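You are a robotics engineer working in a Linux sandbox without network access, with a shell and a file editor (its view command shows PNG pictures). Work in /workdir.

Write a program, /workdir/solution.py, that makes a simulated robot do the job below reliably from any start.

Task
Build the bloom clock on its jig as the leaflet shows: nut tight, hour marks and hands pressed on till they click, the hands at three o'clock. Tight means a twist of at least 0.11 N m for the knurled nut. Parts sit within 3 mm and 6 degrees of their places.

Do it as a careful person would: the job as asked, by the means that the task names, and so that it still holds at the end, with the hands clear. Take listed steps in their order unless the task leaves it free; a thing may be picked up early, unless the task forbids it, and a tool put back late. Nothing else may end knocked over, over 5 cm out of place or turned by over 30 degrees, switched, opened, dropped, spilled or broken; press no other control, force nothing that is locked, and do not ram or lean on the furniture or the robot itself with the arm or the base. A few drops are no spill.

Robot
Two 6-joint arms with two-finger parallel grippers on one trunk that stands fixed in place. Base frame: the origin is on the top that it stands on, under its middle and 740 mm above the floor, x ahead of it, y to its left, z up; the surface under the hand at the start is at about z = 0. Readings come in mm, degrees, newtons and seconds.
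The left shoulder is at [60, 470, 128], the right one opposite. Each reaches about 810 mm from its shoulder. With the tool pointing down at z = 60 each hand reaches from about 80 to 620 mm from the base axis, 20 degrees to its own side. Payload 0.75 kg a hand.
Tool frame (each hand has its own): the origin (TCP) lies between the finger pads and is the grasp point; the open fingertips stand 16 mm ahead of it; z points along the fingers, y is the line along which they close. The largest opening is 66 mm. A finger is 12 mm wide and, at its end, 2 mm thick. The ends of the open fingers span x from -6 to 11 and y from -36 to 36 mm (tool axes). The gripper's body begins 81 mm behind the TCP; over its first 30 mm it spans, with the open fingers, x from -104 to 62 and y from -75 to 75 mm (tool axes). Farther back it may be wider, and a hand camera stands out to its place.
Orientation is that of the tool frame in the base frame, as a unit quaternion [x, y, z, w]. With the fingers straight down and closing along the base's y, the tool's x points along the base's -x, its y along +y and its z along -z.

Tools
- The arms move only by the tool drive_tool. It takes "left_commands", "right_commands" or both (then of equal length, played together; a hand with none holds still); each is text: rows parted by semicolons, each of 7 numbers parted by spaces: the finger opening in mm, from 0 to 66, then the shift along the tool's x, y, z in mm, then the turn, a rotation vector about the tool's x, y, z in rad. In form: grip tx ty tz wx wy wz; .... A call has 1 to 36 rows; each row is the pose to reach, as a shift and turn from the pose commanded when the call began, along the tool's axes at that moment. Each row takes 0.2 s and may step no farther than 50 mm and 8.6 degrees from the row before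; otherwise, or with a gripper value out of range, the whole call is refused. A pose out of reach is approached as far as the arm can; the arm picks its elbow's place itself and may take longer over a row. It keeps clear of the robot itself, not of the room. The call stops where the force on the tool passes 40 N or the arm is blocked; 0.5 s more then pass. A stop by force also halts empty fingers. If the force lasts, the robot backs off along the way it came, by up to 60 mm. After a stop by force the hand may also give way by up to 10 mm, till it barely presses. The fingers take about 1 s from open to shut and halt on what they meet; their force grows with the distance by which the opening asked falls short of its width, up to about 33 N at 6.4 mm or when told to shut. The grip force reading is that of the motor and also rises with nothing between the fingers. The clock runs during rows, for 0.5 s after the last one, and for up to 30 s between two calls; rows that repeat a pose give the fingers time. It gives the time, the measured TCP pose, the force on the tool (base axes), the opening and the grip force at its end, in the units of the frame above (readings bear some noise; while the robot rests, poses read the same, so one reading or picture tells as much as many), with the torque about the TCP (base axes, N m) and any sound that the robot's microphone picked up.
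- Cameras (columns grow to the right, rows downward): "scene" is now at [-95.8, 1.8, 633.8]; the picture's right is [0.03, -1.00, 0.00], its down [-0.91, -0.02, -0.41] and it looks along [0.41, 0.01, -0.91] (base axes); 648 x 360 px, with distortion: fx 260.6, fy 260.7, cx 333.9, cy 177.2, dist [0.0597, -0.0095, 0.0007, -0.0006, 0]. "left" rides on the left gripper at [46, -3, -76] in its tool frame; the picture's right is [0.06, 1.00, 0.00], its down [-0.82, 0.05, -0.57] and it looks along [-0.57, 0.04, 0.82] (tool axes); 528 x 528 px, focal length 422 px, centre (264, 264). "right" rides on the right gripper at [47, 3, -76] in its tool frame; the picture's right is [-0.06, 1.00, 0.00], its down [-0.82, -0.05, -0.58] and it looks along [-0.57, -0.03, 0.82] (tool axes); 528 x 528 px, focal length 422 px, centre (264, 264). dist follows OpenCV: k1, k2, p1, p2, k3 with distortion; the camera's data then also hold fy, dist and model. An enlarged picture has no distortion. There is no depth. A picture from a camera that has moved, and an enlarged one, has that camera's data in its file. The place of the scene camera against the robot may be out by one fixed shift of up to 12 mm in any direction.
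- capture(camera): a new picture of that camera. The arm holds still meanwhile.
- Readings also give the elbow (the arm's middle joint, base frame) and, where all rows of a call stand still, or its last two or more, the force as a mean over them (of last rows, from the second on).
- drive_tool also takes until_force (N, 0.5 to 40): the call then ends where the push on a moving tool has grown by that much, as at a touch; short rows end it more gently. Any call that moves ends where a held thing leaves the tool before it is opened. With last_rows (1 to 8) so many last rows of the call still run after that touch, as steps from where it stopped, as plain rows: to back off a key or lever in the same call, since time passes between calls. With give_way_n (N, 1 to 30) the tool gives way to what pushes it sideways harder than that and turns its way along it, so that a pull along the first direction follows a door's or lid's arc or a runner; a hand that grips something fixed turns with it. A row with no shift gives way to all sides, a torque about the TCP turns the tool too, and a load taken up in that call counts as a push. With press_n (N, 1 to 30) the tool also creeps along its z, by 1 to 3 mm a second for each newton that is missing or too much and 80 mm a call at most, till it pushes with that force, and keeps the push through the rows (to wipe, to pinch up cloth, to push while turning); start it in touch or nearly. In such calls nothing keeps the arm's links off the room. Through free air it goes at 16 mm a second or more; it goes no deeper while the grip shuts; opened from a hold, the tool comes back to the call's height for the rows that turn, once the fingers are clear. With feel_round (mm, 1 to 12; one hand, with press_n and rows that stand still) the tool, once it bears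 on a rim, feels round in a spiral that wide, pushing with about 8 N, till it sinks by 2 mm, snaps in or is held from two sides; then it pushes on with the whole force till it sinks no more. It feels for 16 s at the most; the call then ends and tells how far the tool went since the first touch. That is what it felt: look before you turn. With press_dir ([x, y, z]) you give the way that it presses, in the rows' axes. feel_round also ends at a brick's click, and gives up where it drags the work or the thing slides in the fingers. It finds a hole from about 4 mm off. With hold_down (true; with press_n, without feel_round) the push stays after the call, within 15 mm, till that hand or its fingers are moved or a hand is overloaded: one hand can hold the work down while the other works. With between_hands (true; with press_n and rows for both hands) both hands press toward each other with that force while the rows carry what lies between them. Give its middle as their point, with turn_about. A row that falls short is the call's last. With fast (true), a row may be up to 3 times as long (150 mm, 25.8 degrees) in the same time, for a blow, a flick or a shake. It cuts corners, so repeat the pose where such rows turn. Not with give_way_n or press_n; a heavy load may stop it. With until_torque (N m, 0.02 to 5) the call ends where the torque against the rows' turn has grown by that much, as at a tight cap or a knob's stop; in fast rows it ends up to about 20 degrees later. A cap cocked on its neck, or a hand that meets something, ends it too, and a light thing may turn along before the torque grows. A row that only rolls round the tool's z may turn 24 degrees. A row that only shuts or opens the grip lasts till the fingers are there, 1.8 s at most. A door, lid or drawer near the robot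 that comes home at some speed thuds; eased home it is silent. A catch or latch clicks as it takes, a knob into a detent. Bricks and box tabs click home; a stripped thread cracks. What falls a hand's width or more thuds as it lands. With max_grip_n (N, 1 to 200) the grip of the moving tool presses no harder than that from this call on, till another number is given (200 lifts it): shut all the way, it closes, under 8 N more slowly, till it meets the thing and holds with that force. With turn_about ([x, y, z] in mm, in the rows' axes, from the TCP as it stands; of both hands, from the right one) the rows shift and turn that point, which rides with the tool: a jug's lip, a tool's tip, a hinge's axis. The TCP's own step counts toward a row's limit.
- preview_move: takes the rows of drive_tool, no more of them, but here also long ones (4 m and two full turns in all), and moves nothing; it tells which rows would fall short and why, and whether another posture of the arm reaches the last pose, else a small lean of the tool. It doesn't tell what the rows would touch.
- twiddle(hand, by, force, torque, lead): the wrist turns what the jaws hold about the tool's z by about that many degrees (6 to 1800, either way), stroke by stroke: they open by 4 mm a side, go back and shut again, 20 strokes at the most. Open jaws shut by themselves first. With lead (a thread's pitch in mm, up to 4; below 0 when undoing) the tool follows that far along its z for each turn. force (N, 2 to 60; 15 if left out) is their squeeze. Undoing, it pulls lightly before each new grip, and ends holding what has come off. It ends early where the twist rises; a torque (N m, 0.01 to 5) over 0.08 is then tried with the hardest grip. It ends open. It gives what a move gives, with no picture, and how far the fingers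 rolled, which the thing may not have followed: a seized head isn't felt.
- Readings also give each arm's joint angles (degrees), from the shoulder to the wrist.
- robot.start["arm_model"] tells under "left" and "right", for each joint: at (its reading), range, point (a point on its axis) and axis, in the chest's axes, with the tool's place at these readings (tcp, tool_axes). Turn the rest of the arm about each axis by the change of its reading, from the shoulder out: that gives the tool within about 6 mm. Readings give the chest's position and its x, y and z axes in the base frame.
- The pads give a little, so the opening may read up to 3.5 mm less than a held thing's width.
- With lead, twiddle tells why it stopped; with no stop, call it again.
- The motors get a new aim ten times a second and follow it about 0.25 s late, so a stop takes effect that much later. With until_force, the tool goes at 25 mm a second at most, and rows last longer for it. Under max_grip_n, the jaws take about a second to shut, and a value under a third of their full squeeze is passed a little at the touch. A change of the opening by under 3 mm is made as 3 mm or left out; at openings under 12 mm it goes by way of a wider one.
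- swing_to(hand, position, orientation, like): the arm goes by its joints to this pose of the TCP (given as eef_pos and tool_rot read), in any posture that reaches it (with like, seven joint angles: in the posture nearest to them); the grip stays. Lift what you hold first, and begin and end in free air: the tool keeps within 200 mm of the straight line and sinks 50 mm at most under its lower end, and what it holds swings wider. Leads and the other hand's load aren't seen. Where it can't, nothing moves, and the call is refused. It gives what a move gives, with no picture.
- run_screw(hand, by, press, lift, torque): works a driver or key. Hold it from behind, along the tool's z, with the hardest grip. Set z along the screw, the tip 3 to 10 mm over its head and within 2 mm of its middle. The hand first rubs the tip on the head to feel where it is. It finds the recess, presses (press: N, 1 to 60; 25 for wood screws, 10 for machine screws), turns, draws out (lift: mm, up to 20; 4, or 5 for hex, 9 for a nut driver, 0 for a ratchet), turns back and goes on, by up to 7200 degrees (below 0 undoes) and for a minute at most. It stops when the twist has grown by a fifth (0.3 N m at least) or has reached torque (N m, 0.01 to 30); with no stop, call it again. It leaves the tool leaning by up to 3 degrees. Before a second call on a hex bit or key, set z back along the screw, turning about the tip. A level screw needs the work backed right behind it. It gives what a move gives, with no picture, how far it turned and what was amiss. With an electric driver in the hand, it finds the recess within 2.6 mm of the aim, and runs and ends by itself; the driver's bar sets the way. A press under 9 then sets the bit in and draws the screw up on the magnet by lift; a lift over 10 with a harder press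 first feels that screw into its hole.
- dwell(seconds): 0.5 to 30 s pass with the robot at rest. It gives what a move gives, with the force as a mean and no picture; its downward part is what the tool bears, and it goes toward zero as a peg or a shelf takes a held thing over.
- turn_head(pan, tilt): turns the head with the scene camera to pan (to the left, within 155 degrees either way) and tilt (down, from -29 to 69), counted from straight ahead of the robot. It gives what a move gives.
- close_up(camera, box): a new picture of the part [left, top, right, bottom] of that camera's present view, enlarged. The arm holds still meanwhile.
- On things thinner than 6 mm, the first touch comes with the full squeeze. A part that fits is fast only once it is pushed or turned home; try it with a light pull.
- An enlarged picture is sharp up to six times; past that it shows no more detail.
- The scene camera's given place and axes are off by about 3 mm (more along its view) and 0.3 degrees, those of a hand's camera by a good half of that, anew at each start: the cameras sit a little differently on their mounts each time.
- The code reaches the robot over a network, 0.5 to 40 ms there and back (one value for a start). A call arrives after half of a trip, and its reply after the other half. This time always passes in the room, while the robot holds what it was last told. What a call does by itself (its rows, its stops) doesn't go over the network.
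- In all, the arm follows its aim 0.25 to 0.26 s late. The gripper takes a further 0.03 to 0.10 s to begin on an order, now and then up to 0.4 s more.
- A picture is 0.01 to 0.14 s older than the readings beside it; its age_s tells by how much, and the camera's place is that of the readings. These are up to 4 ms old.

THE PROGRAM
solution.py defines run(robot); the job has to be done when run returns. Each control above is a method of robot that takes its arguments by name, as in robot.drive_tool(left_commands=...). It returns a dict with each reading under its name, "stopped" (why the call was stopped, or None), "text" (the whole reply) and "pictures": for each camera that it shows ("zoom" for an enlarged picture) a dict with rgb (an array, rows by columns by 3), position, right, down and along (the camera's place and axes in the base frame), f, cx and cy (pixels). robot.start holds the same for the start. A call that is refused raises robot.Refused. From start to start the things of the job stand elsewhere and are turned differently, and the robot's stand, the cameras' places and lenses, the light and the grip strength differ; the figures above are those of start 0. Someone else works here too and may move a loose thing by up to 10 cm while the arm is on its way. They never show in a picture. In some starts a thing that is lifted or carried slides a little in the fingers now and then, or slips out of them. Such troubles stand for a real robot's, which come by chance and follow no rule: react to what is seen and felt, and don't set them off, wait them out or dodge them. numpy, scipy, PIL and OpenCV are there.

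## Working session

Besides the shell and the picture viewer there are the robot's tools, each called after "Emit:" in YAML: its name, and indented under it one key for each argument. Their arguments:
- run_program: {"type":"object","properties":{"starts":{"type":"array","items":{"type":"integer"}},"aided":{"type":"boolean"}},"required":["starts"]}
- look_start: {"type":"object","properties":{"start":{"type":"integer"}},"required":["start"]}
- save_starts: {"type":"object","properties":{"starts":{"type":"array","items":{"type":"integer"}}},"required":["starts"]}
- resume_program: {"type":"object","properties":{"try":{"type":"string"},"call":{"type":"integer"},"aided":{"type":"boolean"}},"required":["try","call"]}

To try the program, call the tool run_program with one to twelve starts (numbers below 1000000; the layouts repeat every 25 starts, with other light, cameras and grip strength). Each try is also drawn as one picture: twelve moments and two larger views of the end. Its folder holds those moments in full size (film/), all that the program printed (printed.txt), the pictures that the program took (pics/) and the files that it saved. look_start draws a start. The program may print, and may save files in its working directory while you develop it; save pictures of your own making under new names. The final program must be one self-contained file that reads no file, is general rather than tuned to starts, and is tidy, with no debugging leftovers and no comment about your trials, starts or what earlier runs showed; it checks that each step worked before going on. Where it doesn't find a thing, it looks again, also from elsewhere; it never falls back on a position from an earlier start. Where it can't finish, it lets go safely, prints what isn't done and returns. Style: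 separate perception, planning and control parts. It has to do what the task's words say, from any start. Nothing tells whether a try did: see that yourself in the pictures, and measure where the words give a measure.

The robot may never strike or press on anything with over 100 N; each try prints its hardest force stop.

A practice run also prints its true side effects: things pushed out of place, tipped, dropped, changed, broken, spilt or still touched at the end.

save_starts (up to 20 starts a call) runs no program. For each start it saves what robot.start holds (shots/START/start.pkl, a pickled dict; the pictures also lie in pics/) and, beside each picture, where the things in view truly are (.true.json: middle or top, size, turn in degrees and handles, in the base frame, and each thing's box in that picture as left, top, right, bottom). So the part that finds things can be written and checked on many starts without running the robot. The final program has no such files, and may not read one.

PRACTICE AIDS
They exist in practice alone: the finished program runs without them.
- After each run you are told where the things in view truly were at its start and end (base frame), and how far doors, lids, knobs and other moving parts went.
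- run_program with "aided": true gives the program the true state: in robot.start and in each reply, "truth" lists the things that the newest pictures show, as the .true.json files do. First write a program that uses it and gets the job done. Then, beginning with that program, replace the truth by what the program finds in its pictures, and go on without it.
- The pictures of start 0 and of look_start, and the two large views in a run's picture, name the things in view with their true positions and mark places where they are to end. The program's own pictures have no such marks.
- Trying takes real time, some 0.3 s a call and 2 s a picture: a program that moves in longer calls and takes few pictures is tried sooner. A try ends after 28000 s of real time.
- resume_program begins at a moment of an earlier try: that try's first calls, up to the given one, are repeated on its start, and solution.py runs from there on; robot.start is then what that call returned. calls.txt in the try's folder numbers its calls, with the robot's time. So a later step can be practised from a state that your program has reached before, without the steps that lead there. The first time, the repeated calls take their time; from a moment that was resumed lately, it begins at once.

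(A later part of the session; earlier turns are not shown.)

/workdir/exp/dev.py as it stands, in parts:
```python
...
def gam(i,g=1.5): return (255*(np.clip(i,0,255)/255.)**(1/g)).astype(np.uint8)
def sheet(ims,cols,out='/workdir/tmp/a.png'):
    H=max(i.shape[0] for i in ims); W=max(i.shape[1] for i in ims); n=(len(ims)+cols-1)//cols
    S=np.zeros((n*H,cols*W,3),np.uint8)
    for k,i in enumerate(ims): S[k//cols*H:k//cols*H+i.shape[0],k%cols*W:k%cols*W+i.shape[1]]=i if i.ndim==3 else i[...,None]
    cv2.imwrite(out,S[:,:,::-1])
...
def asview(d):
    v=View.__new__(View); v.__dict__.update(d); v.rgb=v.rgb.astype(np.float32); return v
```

```bash
cd /workdir && cat src/e_face.py src/j_calibration.py src/m_arm.py src/n_cameras.py exp/calib.py exp/e6.py exp/dev.py build.sh
```

```text
# ======================================================================================
# Perception: the painted face
# ======================================================================================

def ring_image(view):
    return view.channel(0, 1.25, -1)


def search_face(view, guess, reach, variants):
    """Tries variants of a guessed pose, each shifted within reach; gives that at which most hour rings show."""
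    per_mm, margin = 1.5, int(reach * 1.5)
    flat = view.flatten(ring_image(view), guess, reach + 100, per_mm)
    answers = {}
    for size, radii in RING_RADII.items():
        answer = np.clip(cv2.filter2D(flat, -1, ring_kernel(*radii, 1.3, per_mm)), -5, 20)
        answers[size] = cv2.GaussianBlur(cv2.dilate(answer, np.ones((3, 3))), (0, 0), 1.0)
    eye, best = apply(inverse(guess), view.eye), (-np.inf,)
    for variant in variants:
        rays = apply(inverse(guess) @ variant, HOUR_HOLES) - eye
        cells = np.round(per_mm * np.clip(eye - rays * eye[2] / rays[:, 2:], -99, 99)[:, :2]).astype(int) + len(flat) // 2
        total = sum(answers[size][row - margin:row + margin + 1, column - margin:column + margin + 1]
                    for size, (row, column) in zip(HOUR_SIZE, cells))
        place, score = peak(total)
        if score > best[0]:
            best = (score, shifted(variant, guess[:3, :2] @ place / per_mm))
    return best[1]


def face_variants(view, guess, turns, tilts=(0,), scales=(1,)):
    """A guessed pose turned about its axis, tilted toward the camera, and moved along the line of sight."""
    sight = guess[:3, 3] - view.eye
    across = unit(np.cross(sight, UP))
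    return [pose(view.eye + scale * sight, nudge(np.r_[0, 0, 0, tilt * across])[:3, :3] @ guess[:3, :3] @ rot_z(turn))
            for turn in turns for tilt in tilts for scale in scales]


def find_rings(view, face, hours, reach):
    """Pixels and strengths of the hour rings, each within reach of where the face's pose puts it."""
    image, pixels, strengths = ring_image(view), [], []
    per_mm = 4.0
    if view.scale(face[:3, 3]) > 1.5 * per_mm:
        per_mm = view.scale(face[:3, 3]) / 1.4
    for hour in hours:
        kernel = ring_kernel(*RING_RADII[HOUR_SIZE[hour]], 1.3, per_mm)
        hole = face @ pose(HOUR_HOLES[hour])
        patch = view.flatten(image, hole, len(kernel) // 2 / per_mm + reach, per_mm)
        place, strength = peak(cv2.matchTemplate(patch, kernel, cv2.TM_CCORR))
        pixels.append(view.project(apply(hole, [*place / per_mm, 0])))
        strengths.append(strength if view.shows(pixels[-1], 7 * view.scale(hole[:3, 3])) else 0.0)
    return np.array(pixels), np.array(strengths)


def fit_face(view, face, least=6, reaches=(5, 2, 1)):
    """The face's pose from its hour rings, given a guess within a few mm; None if too few show."""
    hours = np.arange(12)
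    for reach in reaches:
        pixels, strengths = find_rings(view, face, hours, reach)
        clear = strengths > max(10.0, 0.55 * np.sort(strengths)[-4])
        if clear.sum() < least:
            return None
        scale = view.scale(face[:3, 3])

        def misses(change):
            return (view.project(apply(face @ nudge(change), HOUR_HOLES[clear])) - pixels[clear]).ravel() / scale

        fit = least_squares(misses, np.zeros(6), loss="cauchy", f_scale=0.08 * reach ** 1.5)
        face = face @ nudge(fit.x)
    return face if (np.hypot(*fit.fun.reshape(-1, 2).T) < 0.3).sum() >= least else None


def face_upright(view, face):
    """Turns the face's frame by quarters till its x points to twelve, by the pink in the painting."""
    angles = -3.0 * (np.arange(120) - 2)
    points = np.array([[rot_z(angle)[:, 0] * radius for angle in angles] for radius in (62, 65, 83, 86)])
    pink = view.sample(view.channel(1, 0, -1), view.project(apply(face, points))).mean(0).reshape(24, 5).mean(1)
    likeness = [np.corrcoef(np.roll(pink, -6 * quarter), PINKNESS)[0, 1] for quarter in range(4)]
    return face @ pose(rotation=rot_z(-90 * int(np.argmax(likeness)))) if max(likeness) > 0.5 else None


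def spot_face(view, around, reach):
    """The middle of the face's ring of purple paint, to about a centimetre."""
    middle, per_mm = pose(around), 0.5
    red, green, blue = np.moveaxis(view.flatten(view.rgb, middle, reach + FACE_RADIUS, per_mm), -1, 0)
    paint = ((red > 1.3 * green + 3) & (blue > 1.15 * green + 2)).astype(np.float32)
    place, score = peak(cv2.filter2D(paint, -1, ring_kernel(55, FACE_RADIUS, 15, per_mm)))
    return apply(middle, [*place / per_mm, 0]) if score > 0.2 else None


# ======================================================================================
# Calibration: where the joints and the cameras truly are
# ======================================================================================

class Calibration:
    """Joint offsets and camera errors, fitted to sightings of the face and of the fingertips."""

    def __init__(self):
        self.offsets = {side: np.zeros(6) for side in SHOULDER}
        self.errors = {camera: np.zeros(6) for camera in ("left", "right", "scene")}
        self.stated_mounts = {side: [] for side in SHOULDER}
        self.stated_mount = {}
        self.finger_shifts = {side: [] for side in SHOULDER}
        self.faces = []
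        self.sightings = []

    def note_mount(self, side, stated_tool, stated_camera):
        mounts = self.stated_mounts[side]
        mounts.append(inverse(stated_tool) @ stated_camera)
        self.stated_mount[side] = pose(np.mean([mount[:3, 3] for mount in mounts], 0),
                                       Rotation.from_matrix([mount[:3, :3] for mount in mounts]).mean().as_matrix())

    def mount(self, side):
        """The true pose of a hand's camera in its tool frame."""
        return self.stated_mount[side] @ nudge(self.errors[side])

    def read_joints(self, side, stated_camera, like):
        return nearest_joints(side, stated_camera @ inverse(self.stated_mount[side]), like)

    def camera(self, name, stated, like):
        """The true pose of a camera that is stated to be at a pose, with the arm in a posture like this."""
        if name == "scene":
            return stated @ nudge(self.errors[name])
        return tool_pose(name, self.read_joints(name, stated, like) + self.offsets[name]) @ self.mount(name)

    def add_face(self, face):
        """Starts a new place at which the face lies still."""
        self.faces.append(face)

    def add_sighting(self, name, view, like, face):
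        self.sightings.append((name, view.stated, like, inverse(view.frame) @ face, len(self.faces) - 1))

    def solve(self):
        """Fits everything anew; gives each sighting's miss in units of its expected scatter."""
        sides, cameras = list(self.offsets), list(self.errors)
        reads = [None if name == "scene" else self.read_joints(name, stated, like)
                 for name, stated, like, _, _ in self.sightings]
        spreads = np.r_[np.full(12, 2.5), np.tile([1.0, 1.0, 1.0, 0.2, 0.2, 0.2], 2), 8, 8, 8, 0.3, 0.3, 0.3]

        def unpack(values):
            blocks = values.reshape(-1, 6)
            return dict(zip(sides, blocks[:2])), dict(zip(cameras, blocks[2:5])), \
                [face @ nudge(change) for face, change in zip(self.faces, blocks[5:])]

        def misses(values):
            offsets, errors, faces = unpack(values)
            fixes = {name: nudge(error) for name, error in errors.items()}
            result = []
            for (name, stated, _, seen, place), read in zip(self.sightings, reads):
                if name != "scene":
                    stated = tool_pose(name, read + offsets[name]) @ self.stated_mount[name]
                expected = inverse(stated @ fixes[name]) @ faces[place]
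                turn = np.degrees(cv2.Rodrigues(expected[:3, :3] @ seen[:3, :3].T)[0].ravel())
                result += [(expected[:3, 3] - seen[:3, 3]) / (0.1 + 0.0006 * seen[2, 3]), turn / 0.08]
            for side in sides:
                if self.finger_shifts[side]:
                    result.append((errors[side][:3] - np.median(self.finger_shifts[side], 0)) / 0.1)
            result += [face[:2, 2] / 0.002 for face in faces]
            result.append([(faces[0][2, 3] - FACE_REST_TOP - FACE_THICKNESS) / 0.2])
            return np.concatenate(result + [values[:30] / spreads])

        start = np.concatenate([*self.offsets.values(), *self.errors.values(), np.zeros(6 * len(self.faces))])
        fit = least_squares(misses, start, method="lm", max_nfev=5 * (len(start) + 1))
        self.offsets, self.errors, self.faces = unpack(fit.x)
        return np.sqrt((fit.fun[:6 * len(self.sightings)].reshape(-1, 6) ** 2).mean(1))


# ======================================================================================
# Control: one arm
# ======================================================================================

class Arm:
    """Drives one arm in true coordinates, allowing for its joints' offsets, sag and friction."""

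    DITHER = np.array([0.35, 0.0, 0.7, 0.9, 0.9, 0.9])

    def __init__(self, robot, side):
        self.robot, self.side = robot, side
        self.offsets = np.zeros(6)
        self.take(robot.start)
        self.aim = self.read.copy()
        self.grip = WIDE_OPEN

    def take(self, reply):
        self.reply = reply
        self.stated = pose(reply[self.side + "_eef_pos"], Rotation.from_quat(reply[self.side + "_tool_rot"]).as_matrix())
        angles = np.delete(reply[self.side + "_joint angles"], 2) * JOINT_SENSE[self.side]
        try:
            self.read = nearest_joints(self.side, self.stated, angles)
        except Trouble:
            self.read = angles
        self.opening = reply[self.side + "_opening"]
        return reply

    @property
    def joints(self):
        return self.read + self.offsets

    @property
    def tool(self):
        return tool_pose(self.side, self.joints)

    def drive(self, aims, grip=None, **options):
        """Sends joint aims, one for each row."""
        self.grip = self.grip if grip is None else float(np.clip(grip, 0, WIDE_OPEN))
        for first in range(0, len(aims), 36):
            back, rows = inverse(tool_pose(self.side, self.aim)), []
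            for aim in aims[first:first + 36]:
                step = back @ tool_pose(self.side, aim)
                rows.append(" ".join(f"{v:.5f}" for v in (self.grip, *step[:3, 3], *np.radians(turn_vector(step[:3, :3])))))
            self.take(self.robot.drive_tool(**{self.side + "_commands": "; ".join(rows)}, **options))
            self.aim = np.array(aim)
            if self.reply["stopped"]:
                break
        return self.reply

    def swing(self, aim):
        goal = tool_pose(self.side, aim)
        self.take(self.robot.swing_to(hand=self.side, position=goal[:3, 3].tolist(),
                                      orientation=Rotation.from_matrix(goal[:3, :3]).as_quat().tolist(),
                                      like=np.insert(aim * JOINT_SENSE[self.side], 2, 0).tolist()))
        self.aim = np.array(aim)
        return self.reply


# ======================================================================================
# Control: the cameras
# ======================================================================================

class Cameras:
    """Takes pictures and gives them their true camera poses."""

    def __init__(self, robot, arms, calibration):
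        self.robot, self.arms, self.calibration = robot, arms, calibration
        self.last = dict(robot.start["pictures"])
        for side, arm in arms.items():
            calibration.note_mount(side, arm.stated, stated_frame(self.last[side]))

    def view_of(self, name, picture):
        like = self.arms[name].read if name in self.arms else None
        return View(picture, self.calibration.camera(name, stated_frame(picture), like))

    def whole(self, name):
        self.last[name] = self.robot.capture(camera=name)["pictures"][name]
        return self.view_of(name, self.last[name])

    def present(self, name):
        """How the camera stands now, without taking a picture."""
        if name == "scene":
            return self.view_of(name, self.last[name])
        return View(self.last[name], self.arms[name].tool @ self.calibration.mount(name))

    def close(self, name, point, radius):
        """An enlarged picture of a ball round a point."""
        present = self.present(name)
        half = np.clip(radius * present.scale(point), present.size[1] / 12, present.size[1] / 2)
        half = half * present.size / present.size[1]
        middle = np.clip(present.project(point), half, present.size - half)
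        box = [int(round(value)) for value in (*(middle - half), *(middle + half))]
        return self.view_of(name, self.robot.close_up(camera=name, box=box)["pictures"]["zoom"])

import pickle,time
np.set_printoptions(precision=2, suppress=True, linewidth=200)
SIGHT=unit(np.array([-47,0,84.]))
def looking(side,target,azimuth,slant,distance,roll):
    # camera looks at target, along a line 'slant' from straight down, toward 'azimuth'
    way=rot_z(azimuth)@rot_y(-slant)@-UP
    base=rot_z(azimuth)@TOOL_DOWN@rot_z(roll)
    R=swing_onto(base@SIGHT,way)@base
    return pose(target-distance*way-R@[47,0,-76],R)
def calibrate(robot):
    arms={s:Arm(robot,s) for s in SHOULDER}; cal=Calibration(); cams=Cameras(robot,arms,cal)
    robot.turn_head(pan=-10,tilt=58)
    v=cams.whole('scene'); p=spot_face(v,[280,0,51],300)
    v=cams.close('scene',p,115); g=pose(p)
    f=fit_face(v,search_face(v,g,20,face_variants(v,g,np.arange(-45,45,1.5),scales=(.97,1,1.03))))
    f=face_upright(v,f); cal.add_face(f); cal.add_sighting('scene',v,None,f); cal.solve()
    for side,arm in arms.items():
        c=cal.faces[0][:3,3]; az=heading(c-SHOULDER[side]); sg=1 if side=='left' else -1
        views=[(0,25,300,0),(0,10,230,100),(40,45,300,40),(0,20,400,-100),(-40,45,300,-50),(0,5,220,-10)] if side=='left' else \
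              [(0,35,350,0),(0,48,330,95),(-25,55,330,40),(0,52,520,0),(0,48,380,-95),(25,55,330,-30)]
        for k,(a,sl,d,roll) in enumerate(views):
            T=looking(side,c,az+a,sl,d,roll); s=joint_solutions(side,T)
            s=[q for q in s if np.all(q>JOINT_LOW+5) and np.all(q<JOINT_HIGH-5)]
            if not s: print('skip',side,k); continue
            q=min(s,key=lambda q:abs(q[3]))
            try: arm.swing(q-arm.offsets)
            except robot.Refused as e: print('refused',side,k,e); continue
            arm.drive([arm.aim]*3)
            v=cams.close(side,c,150 if k<2 else 110); cal.note_mount(side,arm.stated,v.stated)
            g=cal.faces[0]; p=spot_face(v,c,100)
            if p is None: print('unseen',side,k); continue
            R=swing_onto(c-v.eye,p-v.eye); g=pose(v.eye+R@(c-v.eye),R@g[:3,:3])
            f=fit_face(v,search_face(v,g,15,face_variants(v,g,np.arange(-9,9.1,1.5),(-6,-3,0,3,6),(.94,.97,1,1.03,1.06))))
            if f is None: print('nofit',side,k); continue
            cal.add_sighting(side,v,arm.read,f); t=time.process_time(); m=cal.solve(); arm.offsets=cal.offsets[side]
            print(side,k,T[:3,3].round(),q.round(),(f[:3,3]-c),cal.offsets[side],round(time.process_time()-t,2))
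        if side=='left': arm.swing(joint_solutions(side,pose([390,470,280],TOOL_DOWN))[0]-arm.offsets)
    print(m,cal.errors,cal.faces[0][:3,3],heading(cal.faces[0][:3,0]))
    return arms,cal,cams
def run(robot):
    arms,cal,cams=calibrate(robot); a=arms['right']; log=[]
    def shot(tag,p,rad):
        v=cams.close('right',np.array(p,float),rad); v.rgb=v.rgb.astype(np.uint8); log.append((tag,np.array(p,float),v.__dict__,a.tool,a.opening))
    def goto(T):
        q=min(joint_solutions('right',T),key=lambda q:abs(q[3])); a.swing(q-a.offsets); a.drive([a.aim]*3)
    things=[('small',[272,-184,7],13),('large',[427,-141,7],16),('onboard',[317,-283,14],13),('washer',[353,-357,22],20),('nut',[252,-284,5],18),('hour',[148,-296,4],36),('minute',[218,-434,4],45),('movement',[197,-165,25],48),('nest',[317,-59,40],60),('flipped',[310,-161,7],13)]
    for name,p,rad in things:
        az=heading(np.array(p)-SHOULDER['right'])
        near=name in('minute','hour')
        for da,sl,d in ((0,30,190),(0,58 if not near else 8,260 if not near else 190),(75,45,220)):
            if name in('movement','nest'): d+=30
            try: goto(looking('right',np.array(p,float),az+da,sl,d,0))
            except Exception as e: print(name,da,sl,str(e)[:100]); continue
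            shot(name,p,rad)
    goto(pose([200,-230,130],rot_z(150)@TOOL_DOWN))
    for g in (66,45,26,14):
        a.drive([a.aim]*2,grip=g)
        for s in (1,-1): shot('tip',apply(a.tool,[2,s*(g/2+3),12]),14)
    pickle.dump((log,cal.__dict__),open('log.pkl','wb'))
import glob,json,pickle,os,sys,time
for _f in sorted(glob.glob('/workdir/src/*.py')): exec(compile(open(_f).read(),_f,'exec'))
np.set_printoptions(precision=2, suppress=True, linewidth=200)
def loadpic(f):
    c=json.load(open(f[:-4]+'.json')); c={k:(np.array(v) if isinstance(v,list) else v) for k,v in c.items()}
    c['rgb']=cv2.imread(f)[:,:,::-1].copy(); return c
def gam(i,g=1.5): return (255*(np.clip(i,0,255)/255.)**(1/g)).astype(np.uint8)
def sheet(ims,cols,out='/workdir/tmp/a.png'):
    H=max(i.shape[0] for i in ims); W=max(i.shape[1] for i in ims); n=(len(ims)+cols-1)//cols
    S=np.zeros((n*H,cols*W,3),np.uint8)
    for k,i in enumerate(ims): S[k//cols*H:k//cols*H+i.shape[0],k%cols*W:k%cols*W+i.shape[1]]=i if i.ndim==3 else i[...,None]
    cv2.imwrite(out,S[:,:,::-1])
def dots(im,px,col=(0,255,0),r=1):
    for p in np.reshape(px,(-1,2)):
        if np.all(np.abs(p)<5000): cv2.circle(im,tuple(int(v) for v in np.round((p-.5)*16)),int(r*16),col,-1,cv2.LINE_AA,4)
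def lastrun(start): return sorted(glob.glob(f'/workdir/runs/*_start{start}'))[-1]
def asview(d):
    v=View.__new__(View); v.__dict__.update(d); v.rgb=v.rgb.astype(np.float32); return v
#!/bin/bash
# build.sh [extra.py]: src/*.py (+ an experiment) -> solution.py
cd /workdir; cat src/*.py $@ > solution.py; python3 -m py_compile solution.py
```

```bash
cd /workdir && cat > /tmp/s.py <<'E'
exec(open('/workdir/exp/dev.py').read())
log,cal=pickle.load(open('runs/010_start0/log.pkl','rb'))
print([(i,l[0]) for i,l in enumerate(log)])
ims=[cv2.resize(gam(asview(l[2]).rgb,1.3),(330,330),interpolation=cv2.INTER_AREA) for l in log[:29]]
sheet(ims,6,'tmp/a.png')
ims=[cv2.resize(gam(asview(l[2]).rgb,1.3),(400,400),interpolation=cv2.INTER_AREA) for l in log[29:]]
sheet(ims,4,'tmp/b.png')
E
python3 /tmp/s.py; ls shots/0 shots/0/pics; cat shots/0/pics/*scene.true.json | head -c 2500
```

```text
[(0, 'small'), (1, 'small'), (2, 'small'), (3, 'large'), (4, 'large'), (5, 'large'), (6, 'onboard'), (7, 'onboard'), (8, 'onboard'), (9, 'washer'), (10, 'washer'), (11, 'washer'), (12, 'nut'), (13, 'nut'), (14, 'nut'), (15, 'hour'), (16, 'hour'), (17, 'hour'), (18, 'minute'), (19, 'minute'), (20, 'movement'), (21, 'movement'), (22, 'movement'), (23, 'nest'), (24, 'nest'), (25, 'nest'), (26, 'flipped'), (27, 'flipped'), (28, 'flipped'), (29, 'tip'), (30, 'tip'), (31, 'tip'), (32, 'tip'), (33, 'tip'), (34, 'tip'), (35, 'tip'), (36, 'tip')]
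shots/0:
pics
start.pkl

shots/0/pics:
000_left.json
000_left.png
000_left.true.json
000_right.json
000_right.png
000_right.true.json
000_scene.json
000_scene.png
000_scene.true.json
{"time_s": 0.0, "things": [{"name": "clock movement", "centre": [197.0, -165.0, 25.0], "size": [56.0, 56.0, 50.0], "yaw": 7.0, "tilt": 0, "foot_top_z": [0.0, 50.0], "box": [388, 160, 415, 184]}, {"name": "rubber washer", "centre": [353.0, -357.0, 23.0], "size": [26.0, 26.0, 3.0], "yaw": -90.0, "tilt": 0, "foot_top_z": [21.0, 24.0], "box": [463, 115, 473, 123]}, {"name": "painted clock face", "centre": [250.0, 177.0, 48.0], "size": [180.0, 180.0, 6.0], "yaw": -124.0, "tilt": 0, "foot_top_z": [45.0, 51.0], "box": [231, 114, 303, 176]}, {"name": "knurled nut", "centre": [252.0, -284.0, 5.0], "size": [22.0, 22.0, 9.0], "yaw": -14.0, "tilt": 0, "foot_top_z": [0.0, 9.0], "box": [438, 150, 448, 159]}, {"name": "large hour mark", "centre": [427.0, -141.0, 7.0], "size": [19.0, 19.0, 14.0], "yaw": -92.0, "tilt": 0, "foot_top_z": [0.0, 14.0], "box": [382, 97, 390, 104]}, {"name": "small hour mark", "centre": [233.0, -239.0, 7.0], "size": [13.0, 13.0, 14.0], "yaw": -153.0, "tilt": 0, "foot_top_z": [0.0, 14.0], "box": [424, 157, 431, 163]}, {"name": "large hour mark", "centre": [454.0, -228.0, 7.0], "size": [19.0, 19.0, 14.0], "yaw": -1.0, "tilt": 0, "foot_top_z": [0.0, 14.0], "box": [412, 90, 419, 97]}, {"name": "small hour mark", "centre": [317.0, -283.0, 14.0], "size": [13.0, 13.0, 14.0], "yaw": -90.0, "tilt": 0, "foot_top_z": [7.0, 21.0], "box": [439, 128, 444, 134]}, {"name": "small hour mark", "centre": [269.0, -338.0, 7.0], "size": [13.0, 13.0, 14.0], "yaw": -66.0, "tilt": 0, "foot_top_z": [0.0, 14.0], "box": [461, 145, 467, 151]}, {"name": "large hour mark", "centre": [494.0, -352.0, 7.0], "size":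 [19.0, 19.0, 14.0], "yaw": 22.0, "tilt": 0, "foot_top_z": [0.0, 14.0], "box": [452, 80, 460, 87]}, {"name": "small hour mark", "centre": [272.0, -184.0, 7.0], "size": [13.0, 13.0, 14.0], "yaw": 124.0, "tilt": 0, "foot_top_z": [0.0, 14.0], "box": [402, 144, 408, 150]}, {"name": "small hour mark", "centre": [353.0, -247.0, 14.0], "size": [13.0, 13.0, 14.0], "yaw": -90.0, "tilt": 0, "foot_top_z": [7.0, 21.0], "box": [424, 118, 430, 124]}, {"name": "large hour mark", "centre": [389.0, -319.0, 14.0], "size": [19.0, 19.0, 14.0], "yaw": -90.0, "tilt": 0, "foot_top_z": [7.0, 21.0], "box": [447, 107, 454, 114]}, {"name": "small hour mark", "centre": [353.0, -283.0, 14.0], "size": [13.0, 13.0, 14.0], "yaw": -90.0, "tilt": 0, "foot_top_z": [7.0, 21.0], "box": [437, 118, 443, 124]}, {"name": "small hour mark", "centre": [466.0, -282.0, 7.0], "size": [13.0, 13.0, 14.0], "yaw": -14
```

View /workdir/tmp/a.png

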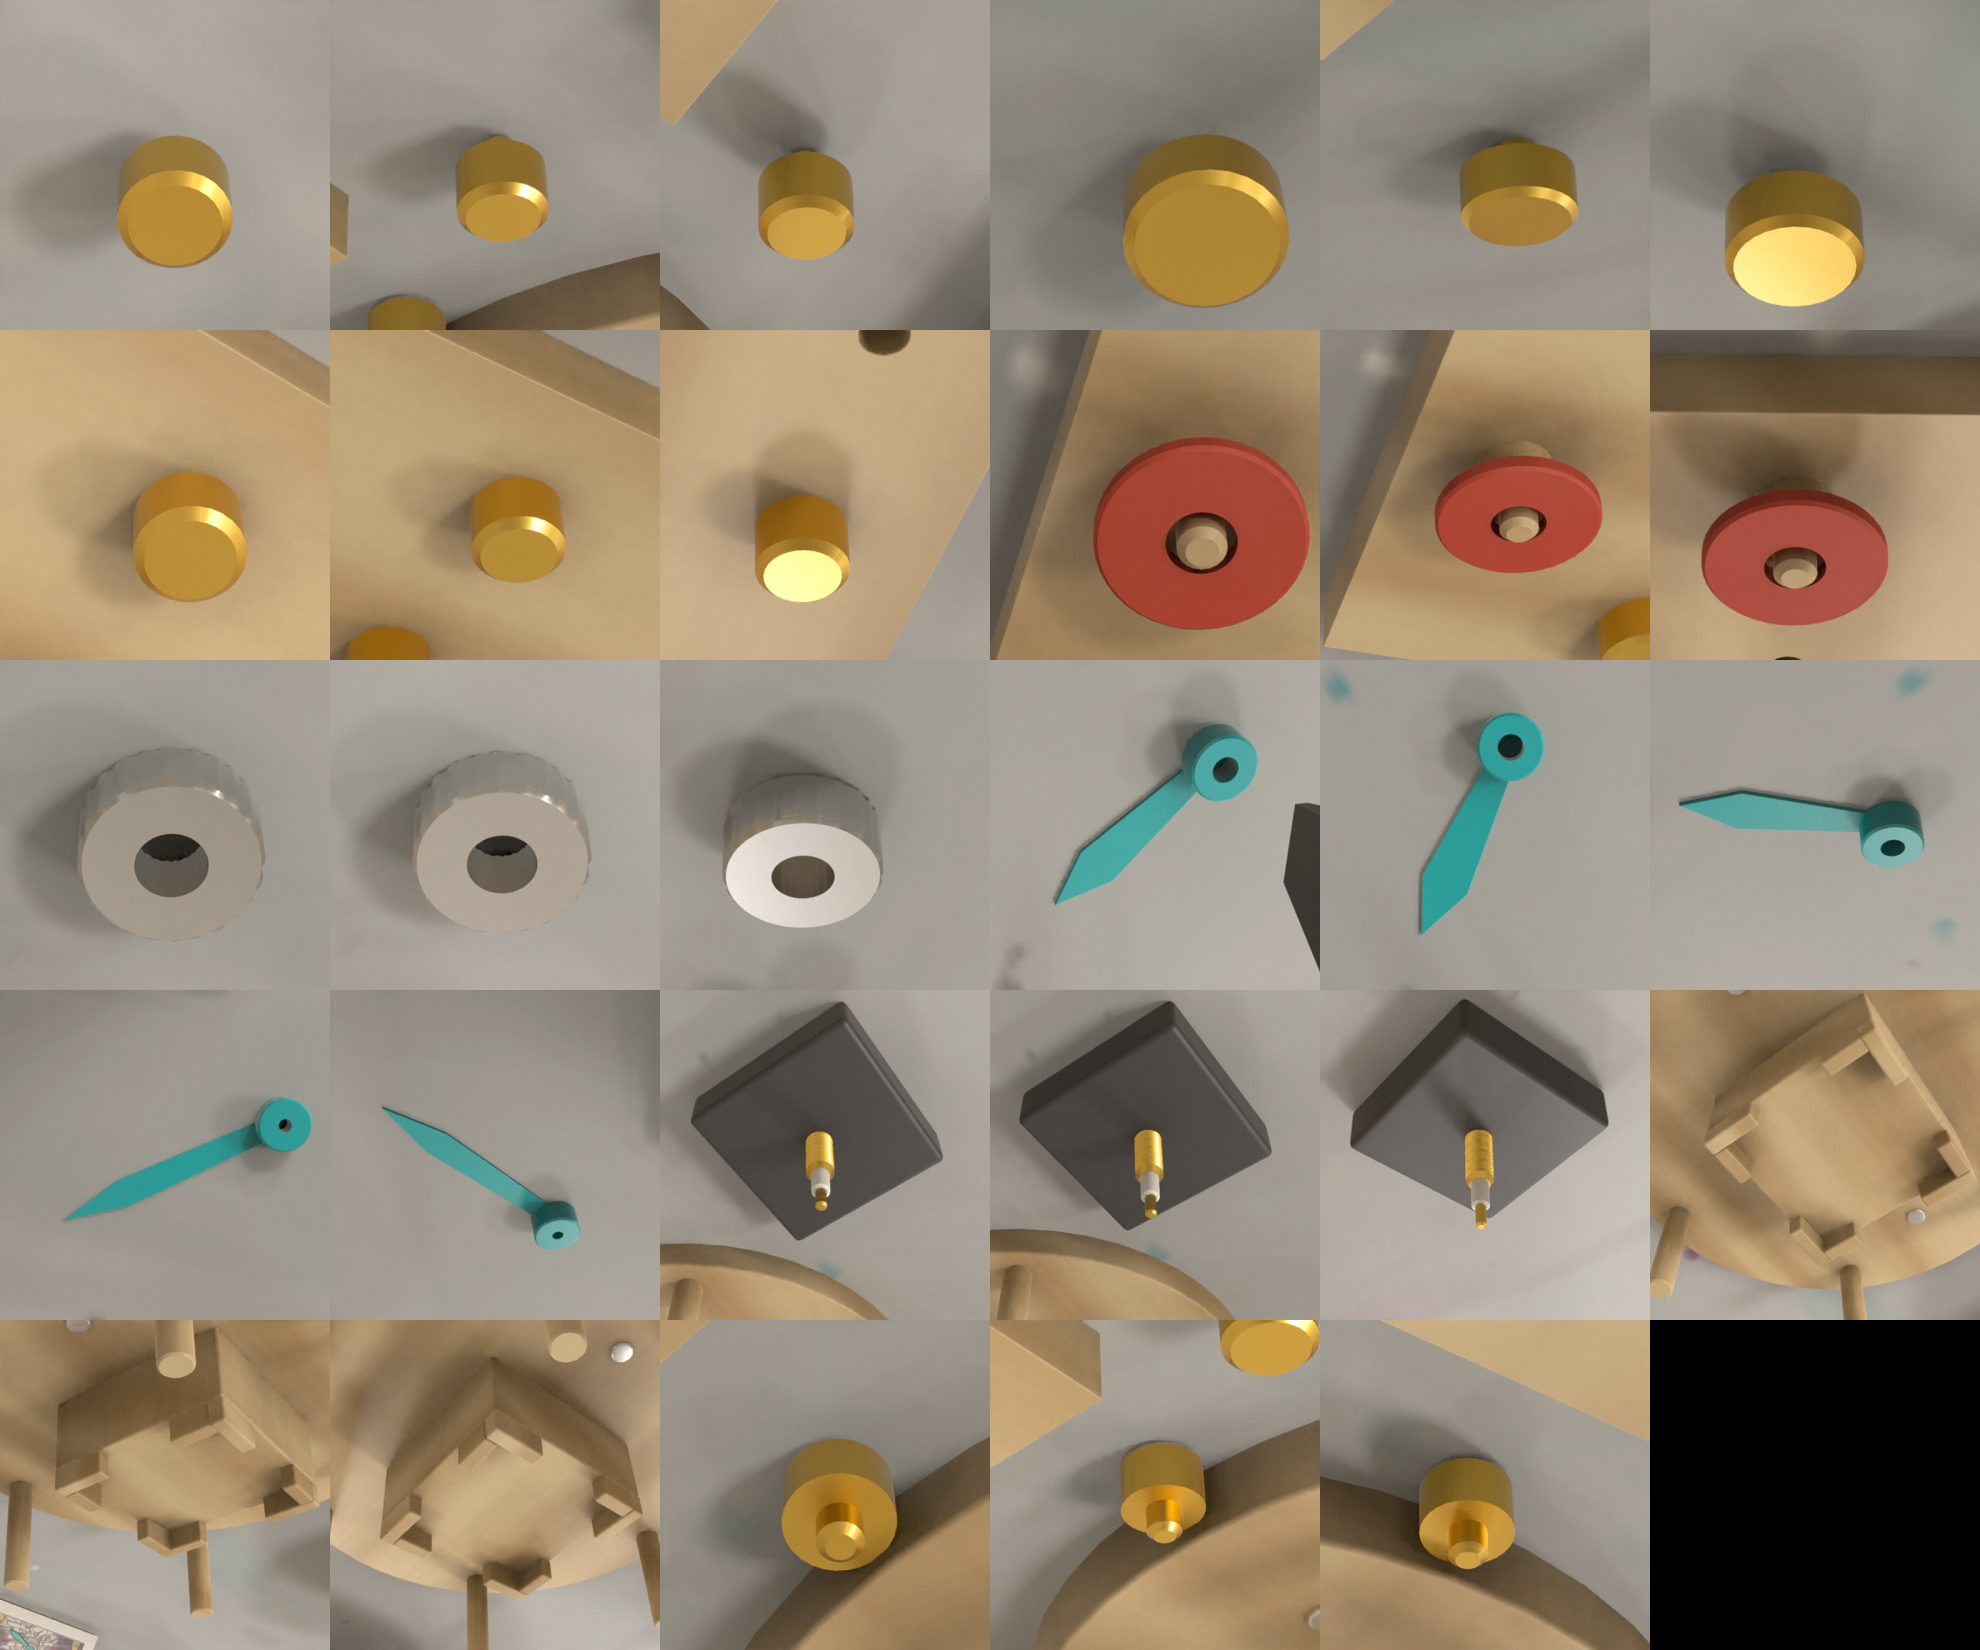

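View /workdir/tmp/b.png

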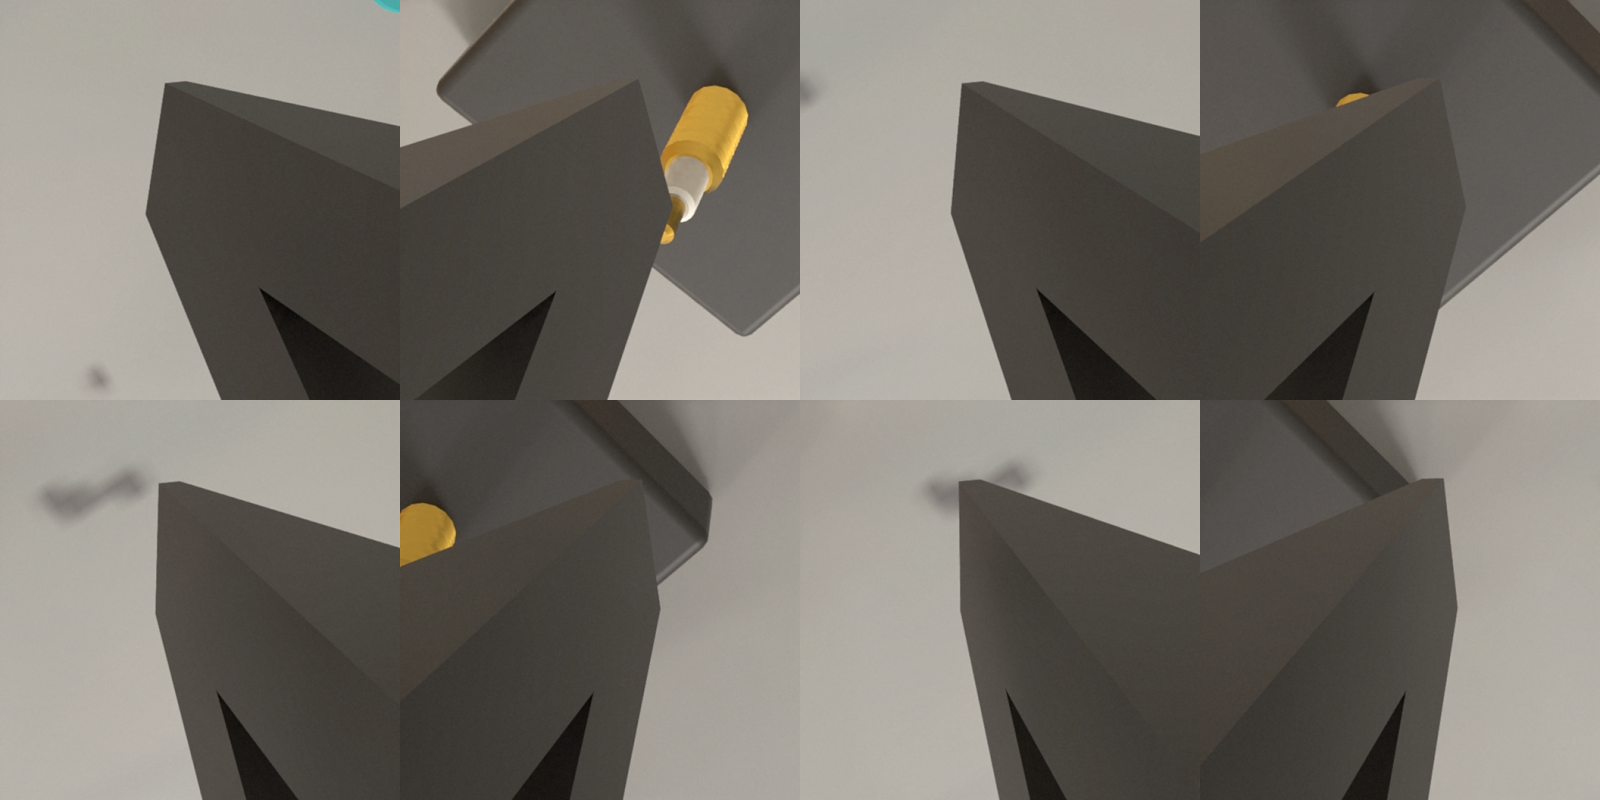

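View /workdir/start0/pics/000_scene.png

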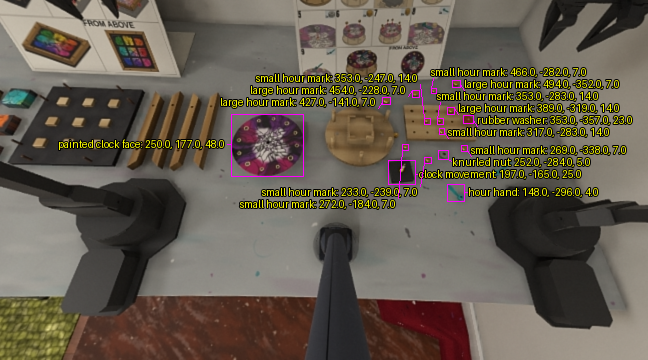

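```bash
cd /workdir && cat exp/fitcal.py exp/e4.py exp/e5.py; python3 - <<'E'
import pickle
d=pickle.load(open('/workdir/tmp/cal0.pkl','rb')); print(type(d),len(d)); x=d[0]; print(type(x), [ (type(k), getattr(k,'shape',None)) for k in x] if not isinstance(x,dict) else x.keys())
s=pickle.load(open('/workdir/shots/0/start.pkl','rb')); print(s.keys()); print(s['arm_model']['right'])
E
```

```text
for f in ('base','vis','rings'): exec(open(f'/workdir/exp/{f}.py').read())
def grav(h,q):
    # horizontal lever arms (m) of lumped masses about each joint
    R1=Rz(q[0]); S=SH[h]; e=S+R1@Ry(q[1])@[59.55,0,300]; R3=R1@Ry(q[1]+q[2]); w=e+300*R3[:,2]; R4=R3@Rz(q[3]); R=R4@Ry(q[4])@Rz(q[5])
    ms=[(.8,(S+e)/2+.2*(e-S),1),(.35,e+.35*(w-e),2),(.4,e+.85*(w-e),3),(.12,w+45*R[:,2],4),(.55,w+110*R[:,2]-10*R[:,0],5)]
    ax=[(S,[0,0,1]),(S,R1[:,1]),(e,R1[:,1]),(e,R3[:,2]),(w,R4[:,1]),(w,R[:,2])]
    return np.array([sum(np.cross((p-o)/1e3,[0,0,-9.81*m])@a for m,p,k in ms if k>=j) for j,(o,a) in enumerate(ax)])
import sys
for s in (0,3,8):
    F0,out=pickle.load(open(f'/workdir/tmp/cal{s}.pkl','rb')); h='left'
    qs=np.array([ik(h,pose(o[1],h),qread(o[1],h)) for o in out]); qc=np.array([ik(h,o[3],qread(o[1],h)) for o in out])
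    M=[np.linalg.inv(pose(o[1],h))@camT(o[2]) for o in out]; M=mk(np.mean([m[:3,3] for m in M],0),Rot.from_matrix([m[:3,:3] for m in M]).mean().as_matrix())
    qs=np.array([ik(h,camT(o[2])@np.linalg.inv(M),qread(o[1],h)) for o in out])
    G=np.array([grav(h,q) for q in qs]); Tt=[o[7]@M for o in out]
    D=qc-qs
    feats={'off':np.ones_like(qs),'grav':G,'lin':(qs-qs.mean(0))/57,'lag':D,'sin':np.sin(np.radians(qs)),'cos':np.cos(np.radians(qs)),'sin2':np.sin(2*np.radians(qs)),'cos2':np.cos(2*np.radians(qs)),'sg':np.tanh(G/.05)}
    for names in (['off'],['off','grav'],['off','grav','lag'],['off','grav','lin'],['off','grav','sg'],['off','grav','sin','cos'],['off','grav','lin','lag','sg']):
        def res(x,full=False):
            dq=sum(feats[n]*x[12+6*i:18+6*i] for i,n in enumerate(names)); E=[]
            Fm=expm(x[:6]*[1,1,1,.01,.01,.01]); Fm=F0@Fm@np.linalg.inv(F0); Cm=expm(x[6:12]*[1,1,1,.01,.01,.01])
            for q,T in zip(qs+dq,Tt):
                A=fk(h,q)@M@Cm@mk([0,0,0],np.eye(3)); B=Fm@T; tip=np.array([0,-10,200,1.])
                E.append([*(A@tip-B@tip)[:3],*np.degrees(Rot.from_matrix(A[:3,:3]@B[:3,:3].T).as_rotvec())])
            E=np.array(E)
            if full: return E
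            return np.r_[(E/[.2,.2,.2,.06,.06,.06]).ravel(),x[:12]/[.5,.5,.3,.02,.02,.5,1,1,1,.3,.3,.3],x[12:]/5]
        r=least_squares(res,np.zeros(12+6*len(names)),max_nfev=8); E=res(r.x,True)
        print(s,names,'rms',np.sqrt((E**2).mean(0)),'face',r.x[:6],'cam',r.x[6:12]); print('      ',*[f'{n} {r.x[12+6*i:18+6*i]}' for i,n in enumerate(names)])
def run(robot):
    h='left'; log=[]
    face=[t for t in robot.start['truth'] if 'face' in t['name']][0]; P=np.array(face['centre'])+[0,0,3]
    rng=np.random.default_rng(1)
    sight=np.array([-47,0,80.]); sight/=np.linalg.norm(sight)
    n=0; Tc=None
    def snap(r,tag):
        c=robot.capture(camera=h)['pictures'][h]
        r=robot.dwell(seconds=0.5) if False else r
        log.append((tag,{k:v for k,v in r.items() if k not in('pictures','truth')},c,Tc.copy()))
    while n<26:
        yaw=rng.uniform(-170,80); tilt=rng.uniform(0,45) if n>8 else 0; az=rng.uniform(0,360)
        R=Rz(az)@Ry(tilt)@Rz(-az)@Rz(yaw)@DOWN
        d=rng.uniform(190,330)
        cam=P-d*(R@sight); p=cam-R@[47,0,-76]
        T=mk(p,R); q=ik(h,T)
        if np.abs(fk(h,q)-T).max()>0.1 or p[2]<110 or abs(q[3])>120 or q[4]>118 or q[4]<15 or abs(q[5])>165 or q[1]>62 or q[2]<25 or p[0]>440 or (R@sight)[2]>-0.6 or (p-200*R[:,2])[0]>450 or (p-200*R[:,2])[0]<90: continue
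        like=list(np.insert(q*SG[h],2,0))
        try: r=swing(robot,h,T,like=like)
        except robot.Refused as e: print('refused',str(e)[:80]); n+=1; continue
        Tc=T
        r=robot.drive_tool(left_commands=rows(66,[[0]*6]*3)); snap(r,'pose'); n+=1
        if n==2:
            st=np.array([.15,.4,.25,.3,.3,.3])
            for sgn,m in ((1,6),(-1,9),(1,6)):
                for k in range(m):
                    q=q+sgn*st; T=fk(h,q); r=robot.drive_tool(left_commands=rows(66,[rel(Tc,T)]*2)); Tc=T; snap(r,'sweep')
    pickle.dump((face,log),open('log.pkl','wb'))
import pickle
def run(robot):
    a=Arm(robot,'right'); log=[]; rng=np.random.default_rng(0)
    for P in ([300,-60,90],[440,-60,90],[360,-300,90],[200,-380,70],[480,-330,80]):
        q0=joint_solutions('right',pose(P,rot_z(heading(np.array(P)-SHOULDER['right']))@TOOL_DOWN))[0]
        a.swing(q0-[0,4,0,0,0,0])
        def rec(tag): log.append((tag,P,a.aim.copy(),a.read.copy(),a.stated.copy(),a.reply['time']))
        for t in range(3):
            q=q0+rng.normal(size=6)*[1,.3,1,1,1,1]
            up=np.array([0,4,0,0,0,0.])
            a.drive([q-up]*2)
            for name,seq in (('long',np.linspace(1.6,.2,14)),('short',np.linspace(1.2,.3,6)),('short',np.linspace(1.2,.3,6)),('mid',np.linspace(1.0,.3,10))):
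                a.drive([q-up+a.DITHER*v*(-1)**k for k,v in enumerate(seq)]+[q-up]); rec(name)
            a.drive([q-up*.75,q-up*.5,q-up*.3,q-up*.25]); rec('down1')
            a.drive([q-up*.25]*5); rec('creep')
            a.drive([q-up*.1,q,q,q-up*.2]); rec('down2')
            a.drive([q-up*.2]*5); rec('hold')
            a.drive([q+up*.05,q+up*.05,q-up*.2]); rec('down3')
    a.swing(q0-[0,6,0,0,0,0])
    r=a.drive([q0+[0,k,0,0,0,0] for k in range(-5,12)],grip=0,until_force=8); print(r['text'].split('right_eef')[0][:50], r['stopped']); print([l for l in r['text'].split('\n') if not l.startswith('left')])
    r=robot.drive_tool(right_commands='0 0 0 0 0 0 0;0 0 0 0 0 0 0'); print(r['right_eef_pos'],r['right_mean force'])
    r=robot.drive_tool(right_commands='0 0 0 -20 0 0 0;0 0 0 -40 0 0 0'); print(r['right_eef_pos'])
    print(robot.preview_move(right_commands='0 0 0 -20 0 0 0')['text'])
    pickle.dump(log,open('log.pkl','wb'))
<class 'tuple'> 2
<class 'numpy.ndarray'> [(<class 'numpy.ndarray'>, (4,)), (<class 'numpy.ndarray'>, (4,)), (<class 'numpy.ndarray'>, (4,)), (<class 'numpy.ndarray'>, (4,))]
dict_keys(['stopped', 'text', 'time', 'left_eef_pos', 'left_tool_rot', 'left_wrist_force', 'left_ft_torque', 'left_opening', 'left_grasp_force', 'left_joint angles', 'left_elbow', 'right_eef_pos', 'right_tool_rot', 'right_wrist_force', 'right_ft_torque', 'right_opening', 'right_grasp_force', 'right_joint angles', 'right_elbow', 'chest position', 'chest axes', 'head pan, tilt', 'pictures', 'arm_model'])
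{'at': [14.47, -13.93, 0.0, 95.04, -0.13, 99.33, 14.38], 'range': [[-175.0, 175.0], [-104.0, 70.0], [0.0, 0.0], [2.0, 178.0], [-175.0, 175.0], [-105.0, 126.0], [-175.0, 175.0]], 'point': [[60.0, -470.0, -48.0], [60.0, -470.0, 0.0], [60.0, -470.0, 0.0], [46.0, -473.6, 305.5], [237.4, -424.2, 336.4], [333.0, -399.6, 351.9], [332.3, -400.0, 247.2]], 'axis': [[0.0, 0.0, 1.0], [-0.2498, 0.9683, 0.0], [0.0, 0.0, 0.0], [-0.2498, 0.9683, 0.0], [0.9567, 0.2468, 0.1545], [-0.2495, 0.9684, -0.0022], [-0.0069, -0.0041, -1.0]], 'slides': [False, False, False, False, False, False, False], 'tcp': [331.7, -400.4, 152.2], 'tool_axes': [[-1.0, -0.0004, 0.0061], [-0.0004, 1.0, -0.0041], [-0.0061, -0.0041, -1.0]]}
```

```bash
cd /workdir && sed -i "s#for names in (\['off'\].*#for names in (['off'],['off','grav'],['off','grav','sg'],['off','grav','lin']):#" exp/fitcal.py && timeout 500 python3 exp/fitcal.py 2>&1 | cut -c1-260
```

```text
0 ['off'] rms [0.34 0.29 0.26 0.06 0.06 0.05] face [-2.42  0.51 -0.67 -0.01 -0.01  1.66] cam [ 0.99  0.59  3.64 -0.11  0.2   0.08]
       off [ 2.06 -0.56  0.67 -2.29  0.96 -4.56]
0 ['off', 'grav'] rms [0.33 0.28 0.26 0.06 0.06 0.05] face [-2.18  0.42 -0.25 -0.   -0.01  1.62] cam [ 0.99  0.91  3.17 -0.1   0.22  0.09]
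       off [ 2.05 -0.44  1.08 -2.29  0.94 -4.54] grav [ 0.   -0.02 -0.13 -0.39 -0.08 -1.6 ]
0 ['off', 'grav', 'sg'] rms [0.32 0.28 0.27 0.06 0.07 0.05] face [-2.21  0.43 -0.27 -0.   -0.01  1.62] cam [ 0.98  0.91  3.14 -0.09  0.22  0.09]
       off [ 2.05 -0.22  0.55 -2.29  0.92 -4.54] grav [ 0.   -0.02 -0.13 -0.34  0.06 -1.17] sg [ 0.   -0.22  0.55 -0.01 -0.03 -0.03]
0 ['off', 'grav', 'lin'] rms [0.3  0.27 0.26 0.06 0.07 0.05] face [-2.28  0.47  0.03 -0.   -0.    1.58] cam [ 1.02  1.12  2.69 -0.11  0.2   0.08]
       off [ 2.05 -1.17  1.5  -2.29  0.88 -4.52] grav [-0.    0.14 -0.24  0.06 -0.34 -2.18] lin [-0.1  -0.96 -0.09  0.27 -0.2  -0.01]
3 ['off'] rms [0.27 0.3  0.34 0.06 0.07 0.06] face [ 1.88 -3.55 -0.09  0.01 -0.07 -0.86] cam [-0.06 -0.08  0.48  0.03 -0.19 -0.12]
       off [-0.71 -0.16  0.16  0.47 -1.6   3.63]
3 ['off', 'grav'] rms [0.24 0.3  0.32 0.05 0.06 0.05] face [ 1.58 -2.94 -0.01  0.03 -0.07 -0.79] cam [-0.09 -0.22  0.67  0.02 -0.21 -0.13]
       off [-0.72 -0.34  0.67  0.48 -1.57  3.58] grav [-0.    0.01 -0.12  0.59 -0.19  2.93]
3 ['off', 'grav', 'sg'] rms [0.24 0.3  0.32 0.05 0.06 0.05] face [ 1.54 -2.88 -0.02  0.03 -0.06 -0.76] cam [-0.11 -0.21  0.71 -0.01 -0.21 -0.14]
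       off [-0.72 -0.18  0.44  0.48 -1.57  3.56] grav [-0.    0.01 -0.18  0.26 -0.29 -0.16] sg [ 0.   -0.18  0.44  0.06  0.02  0.17]
3 ['off', 'grav', 'lin'] rms [0.24 0.29 0.3  0.06 0.06 0.05] face [ 1.3  -2.34  0.02  0.03 -0.05 -0.77] cam [-0.11 -0.05  0.22  0.01 -0.21 -0.13]
       off [-0.72  0.16  1.39  0.47 -1.71  3.58] grav [ 0.   -0.1  -0.26  0.86  0.21  1.82] lin [-0.    0.42 -0.21  0.19  0.01  0.01]
8 ['off'] rms [0.34 0.3  0.51 0.08 0.08 0.06] face [-5.36  0.81  0.48  0.18 -0.07  2.64] cam [-1.04 -0.99  0.93 -0.21  0.06  0.09]
       off [ 2.6  -0.33 -0.14 -2.83  2.74 -1.92]
8 ['off', 'grav'] rms [0.34 0.3  0.49 0.08 0.08 0.06] face [-5.49  0.84  0.57  0.17 -0.06  2.67] cam [-1.07 -1.08  1.02 -0.25  0.04  0.08]
       off [ 2.62 -0.28  0.61 -2.84  2.77 -1.93] grav [-0.   -0.02 -0.23  0.39  0.1   2.23]
8 ['off', 'grav', 'sg'] rms [0.34 0.29 0.49 0.08 0.08 0.06] face [-5.65  0.88  0.53  0.16 -0.06  2.7 ] cam [-1.11 -1.02  0.95 -0.27  0.03  0.07]
       off [ 2.62 -0.16  0.4  -2.83  2.74 -1.94] grav [-0.   -0.02 -0.27 -0.56  0.19 -2.18] sg [ 0.   -0.16  0.4   0.12 -0.01  0.21]
8 ['off', 'grav', 'lin'] rms [0.33 0.33 0.36 0.07 0.07 0.07] face [-4.35  0.51  0.17  0.12 -0.04  2.63] cam [-1.03 -0.9  -0.14 -0.41  0.02  0.06]
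       off [ 2.66  4.88 -2.1  -2.91  2.46 -1.83] grav [-0.   -1.17  0.61  2.5  -1.06 -2.18] lin [-0.68  5.92 -0.32  1.24 -0.37 -0.1 ]
```

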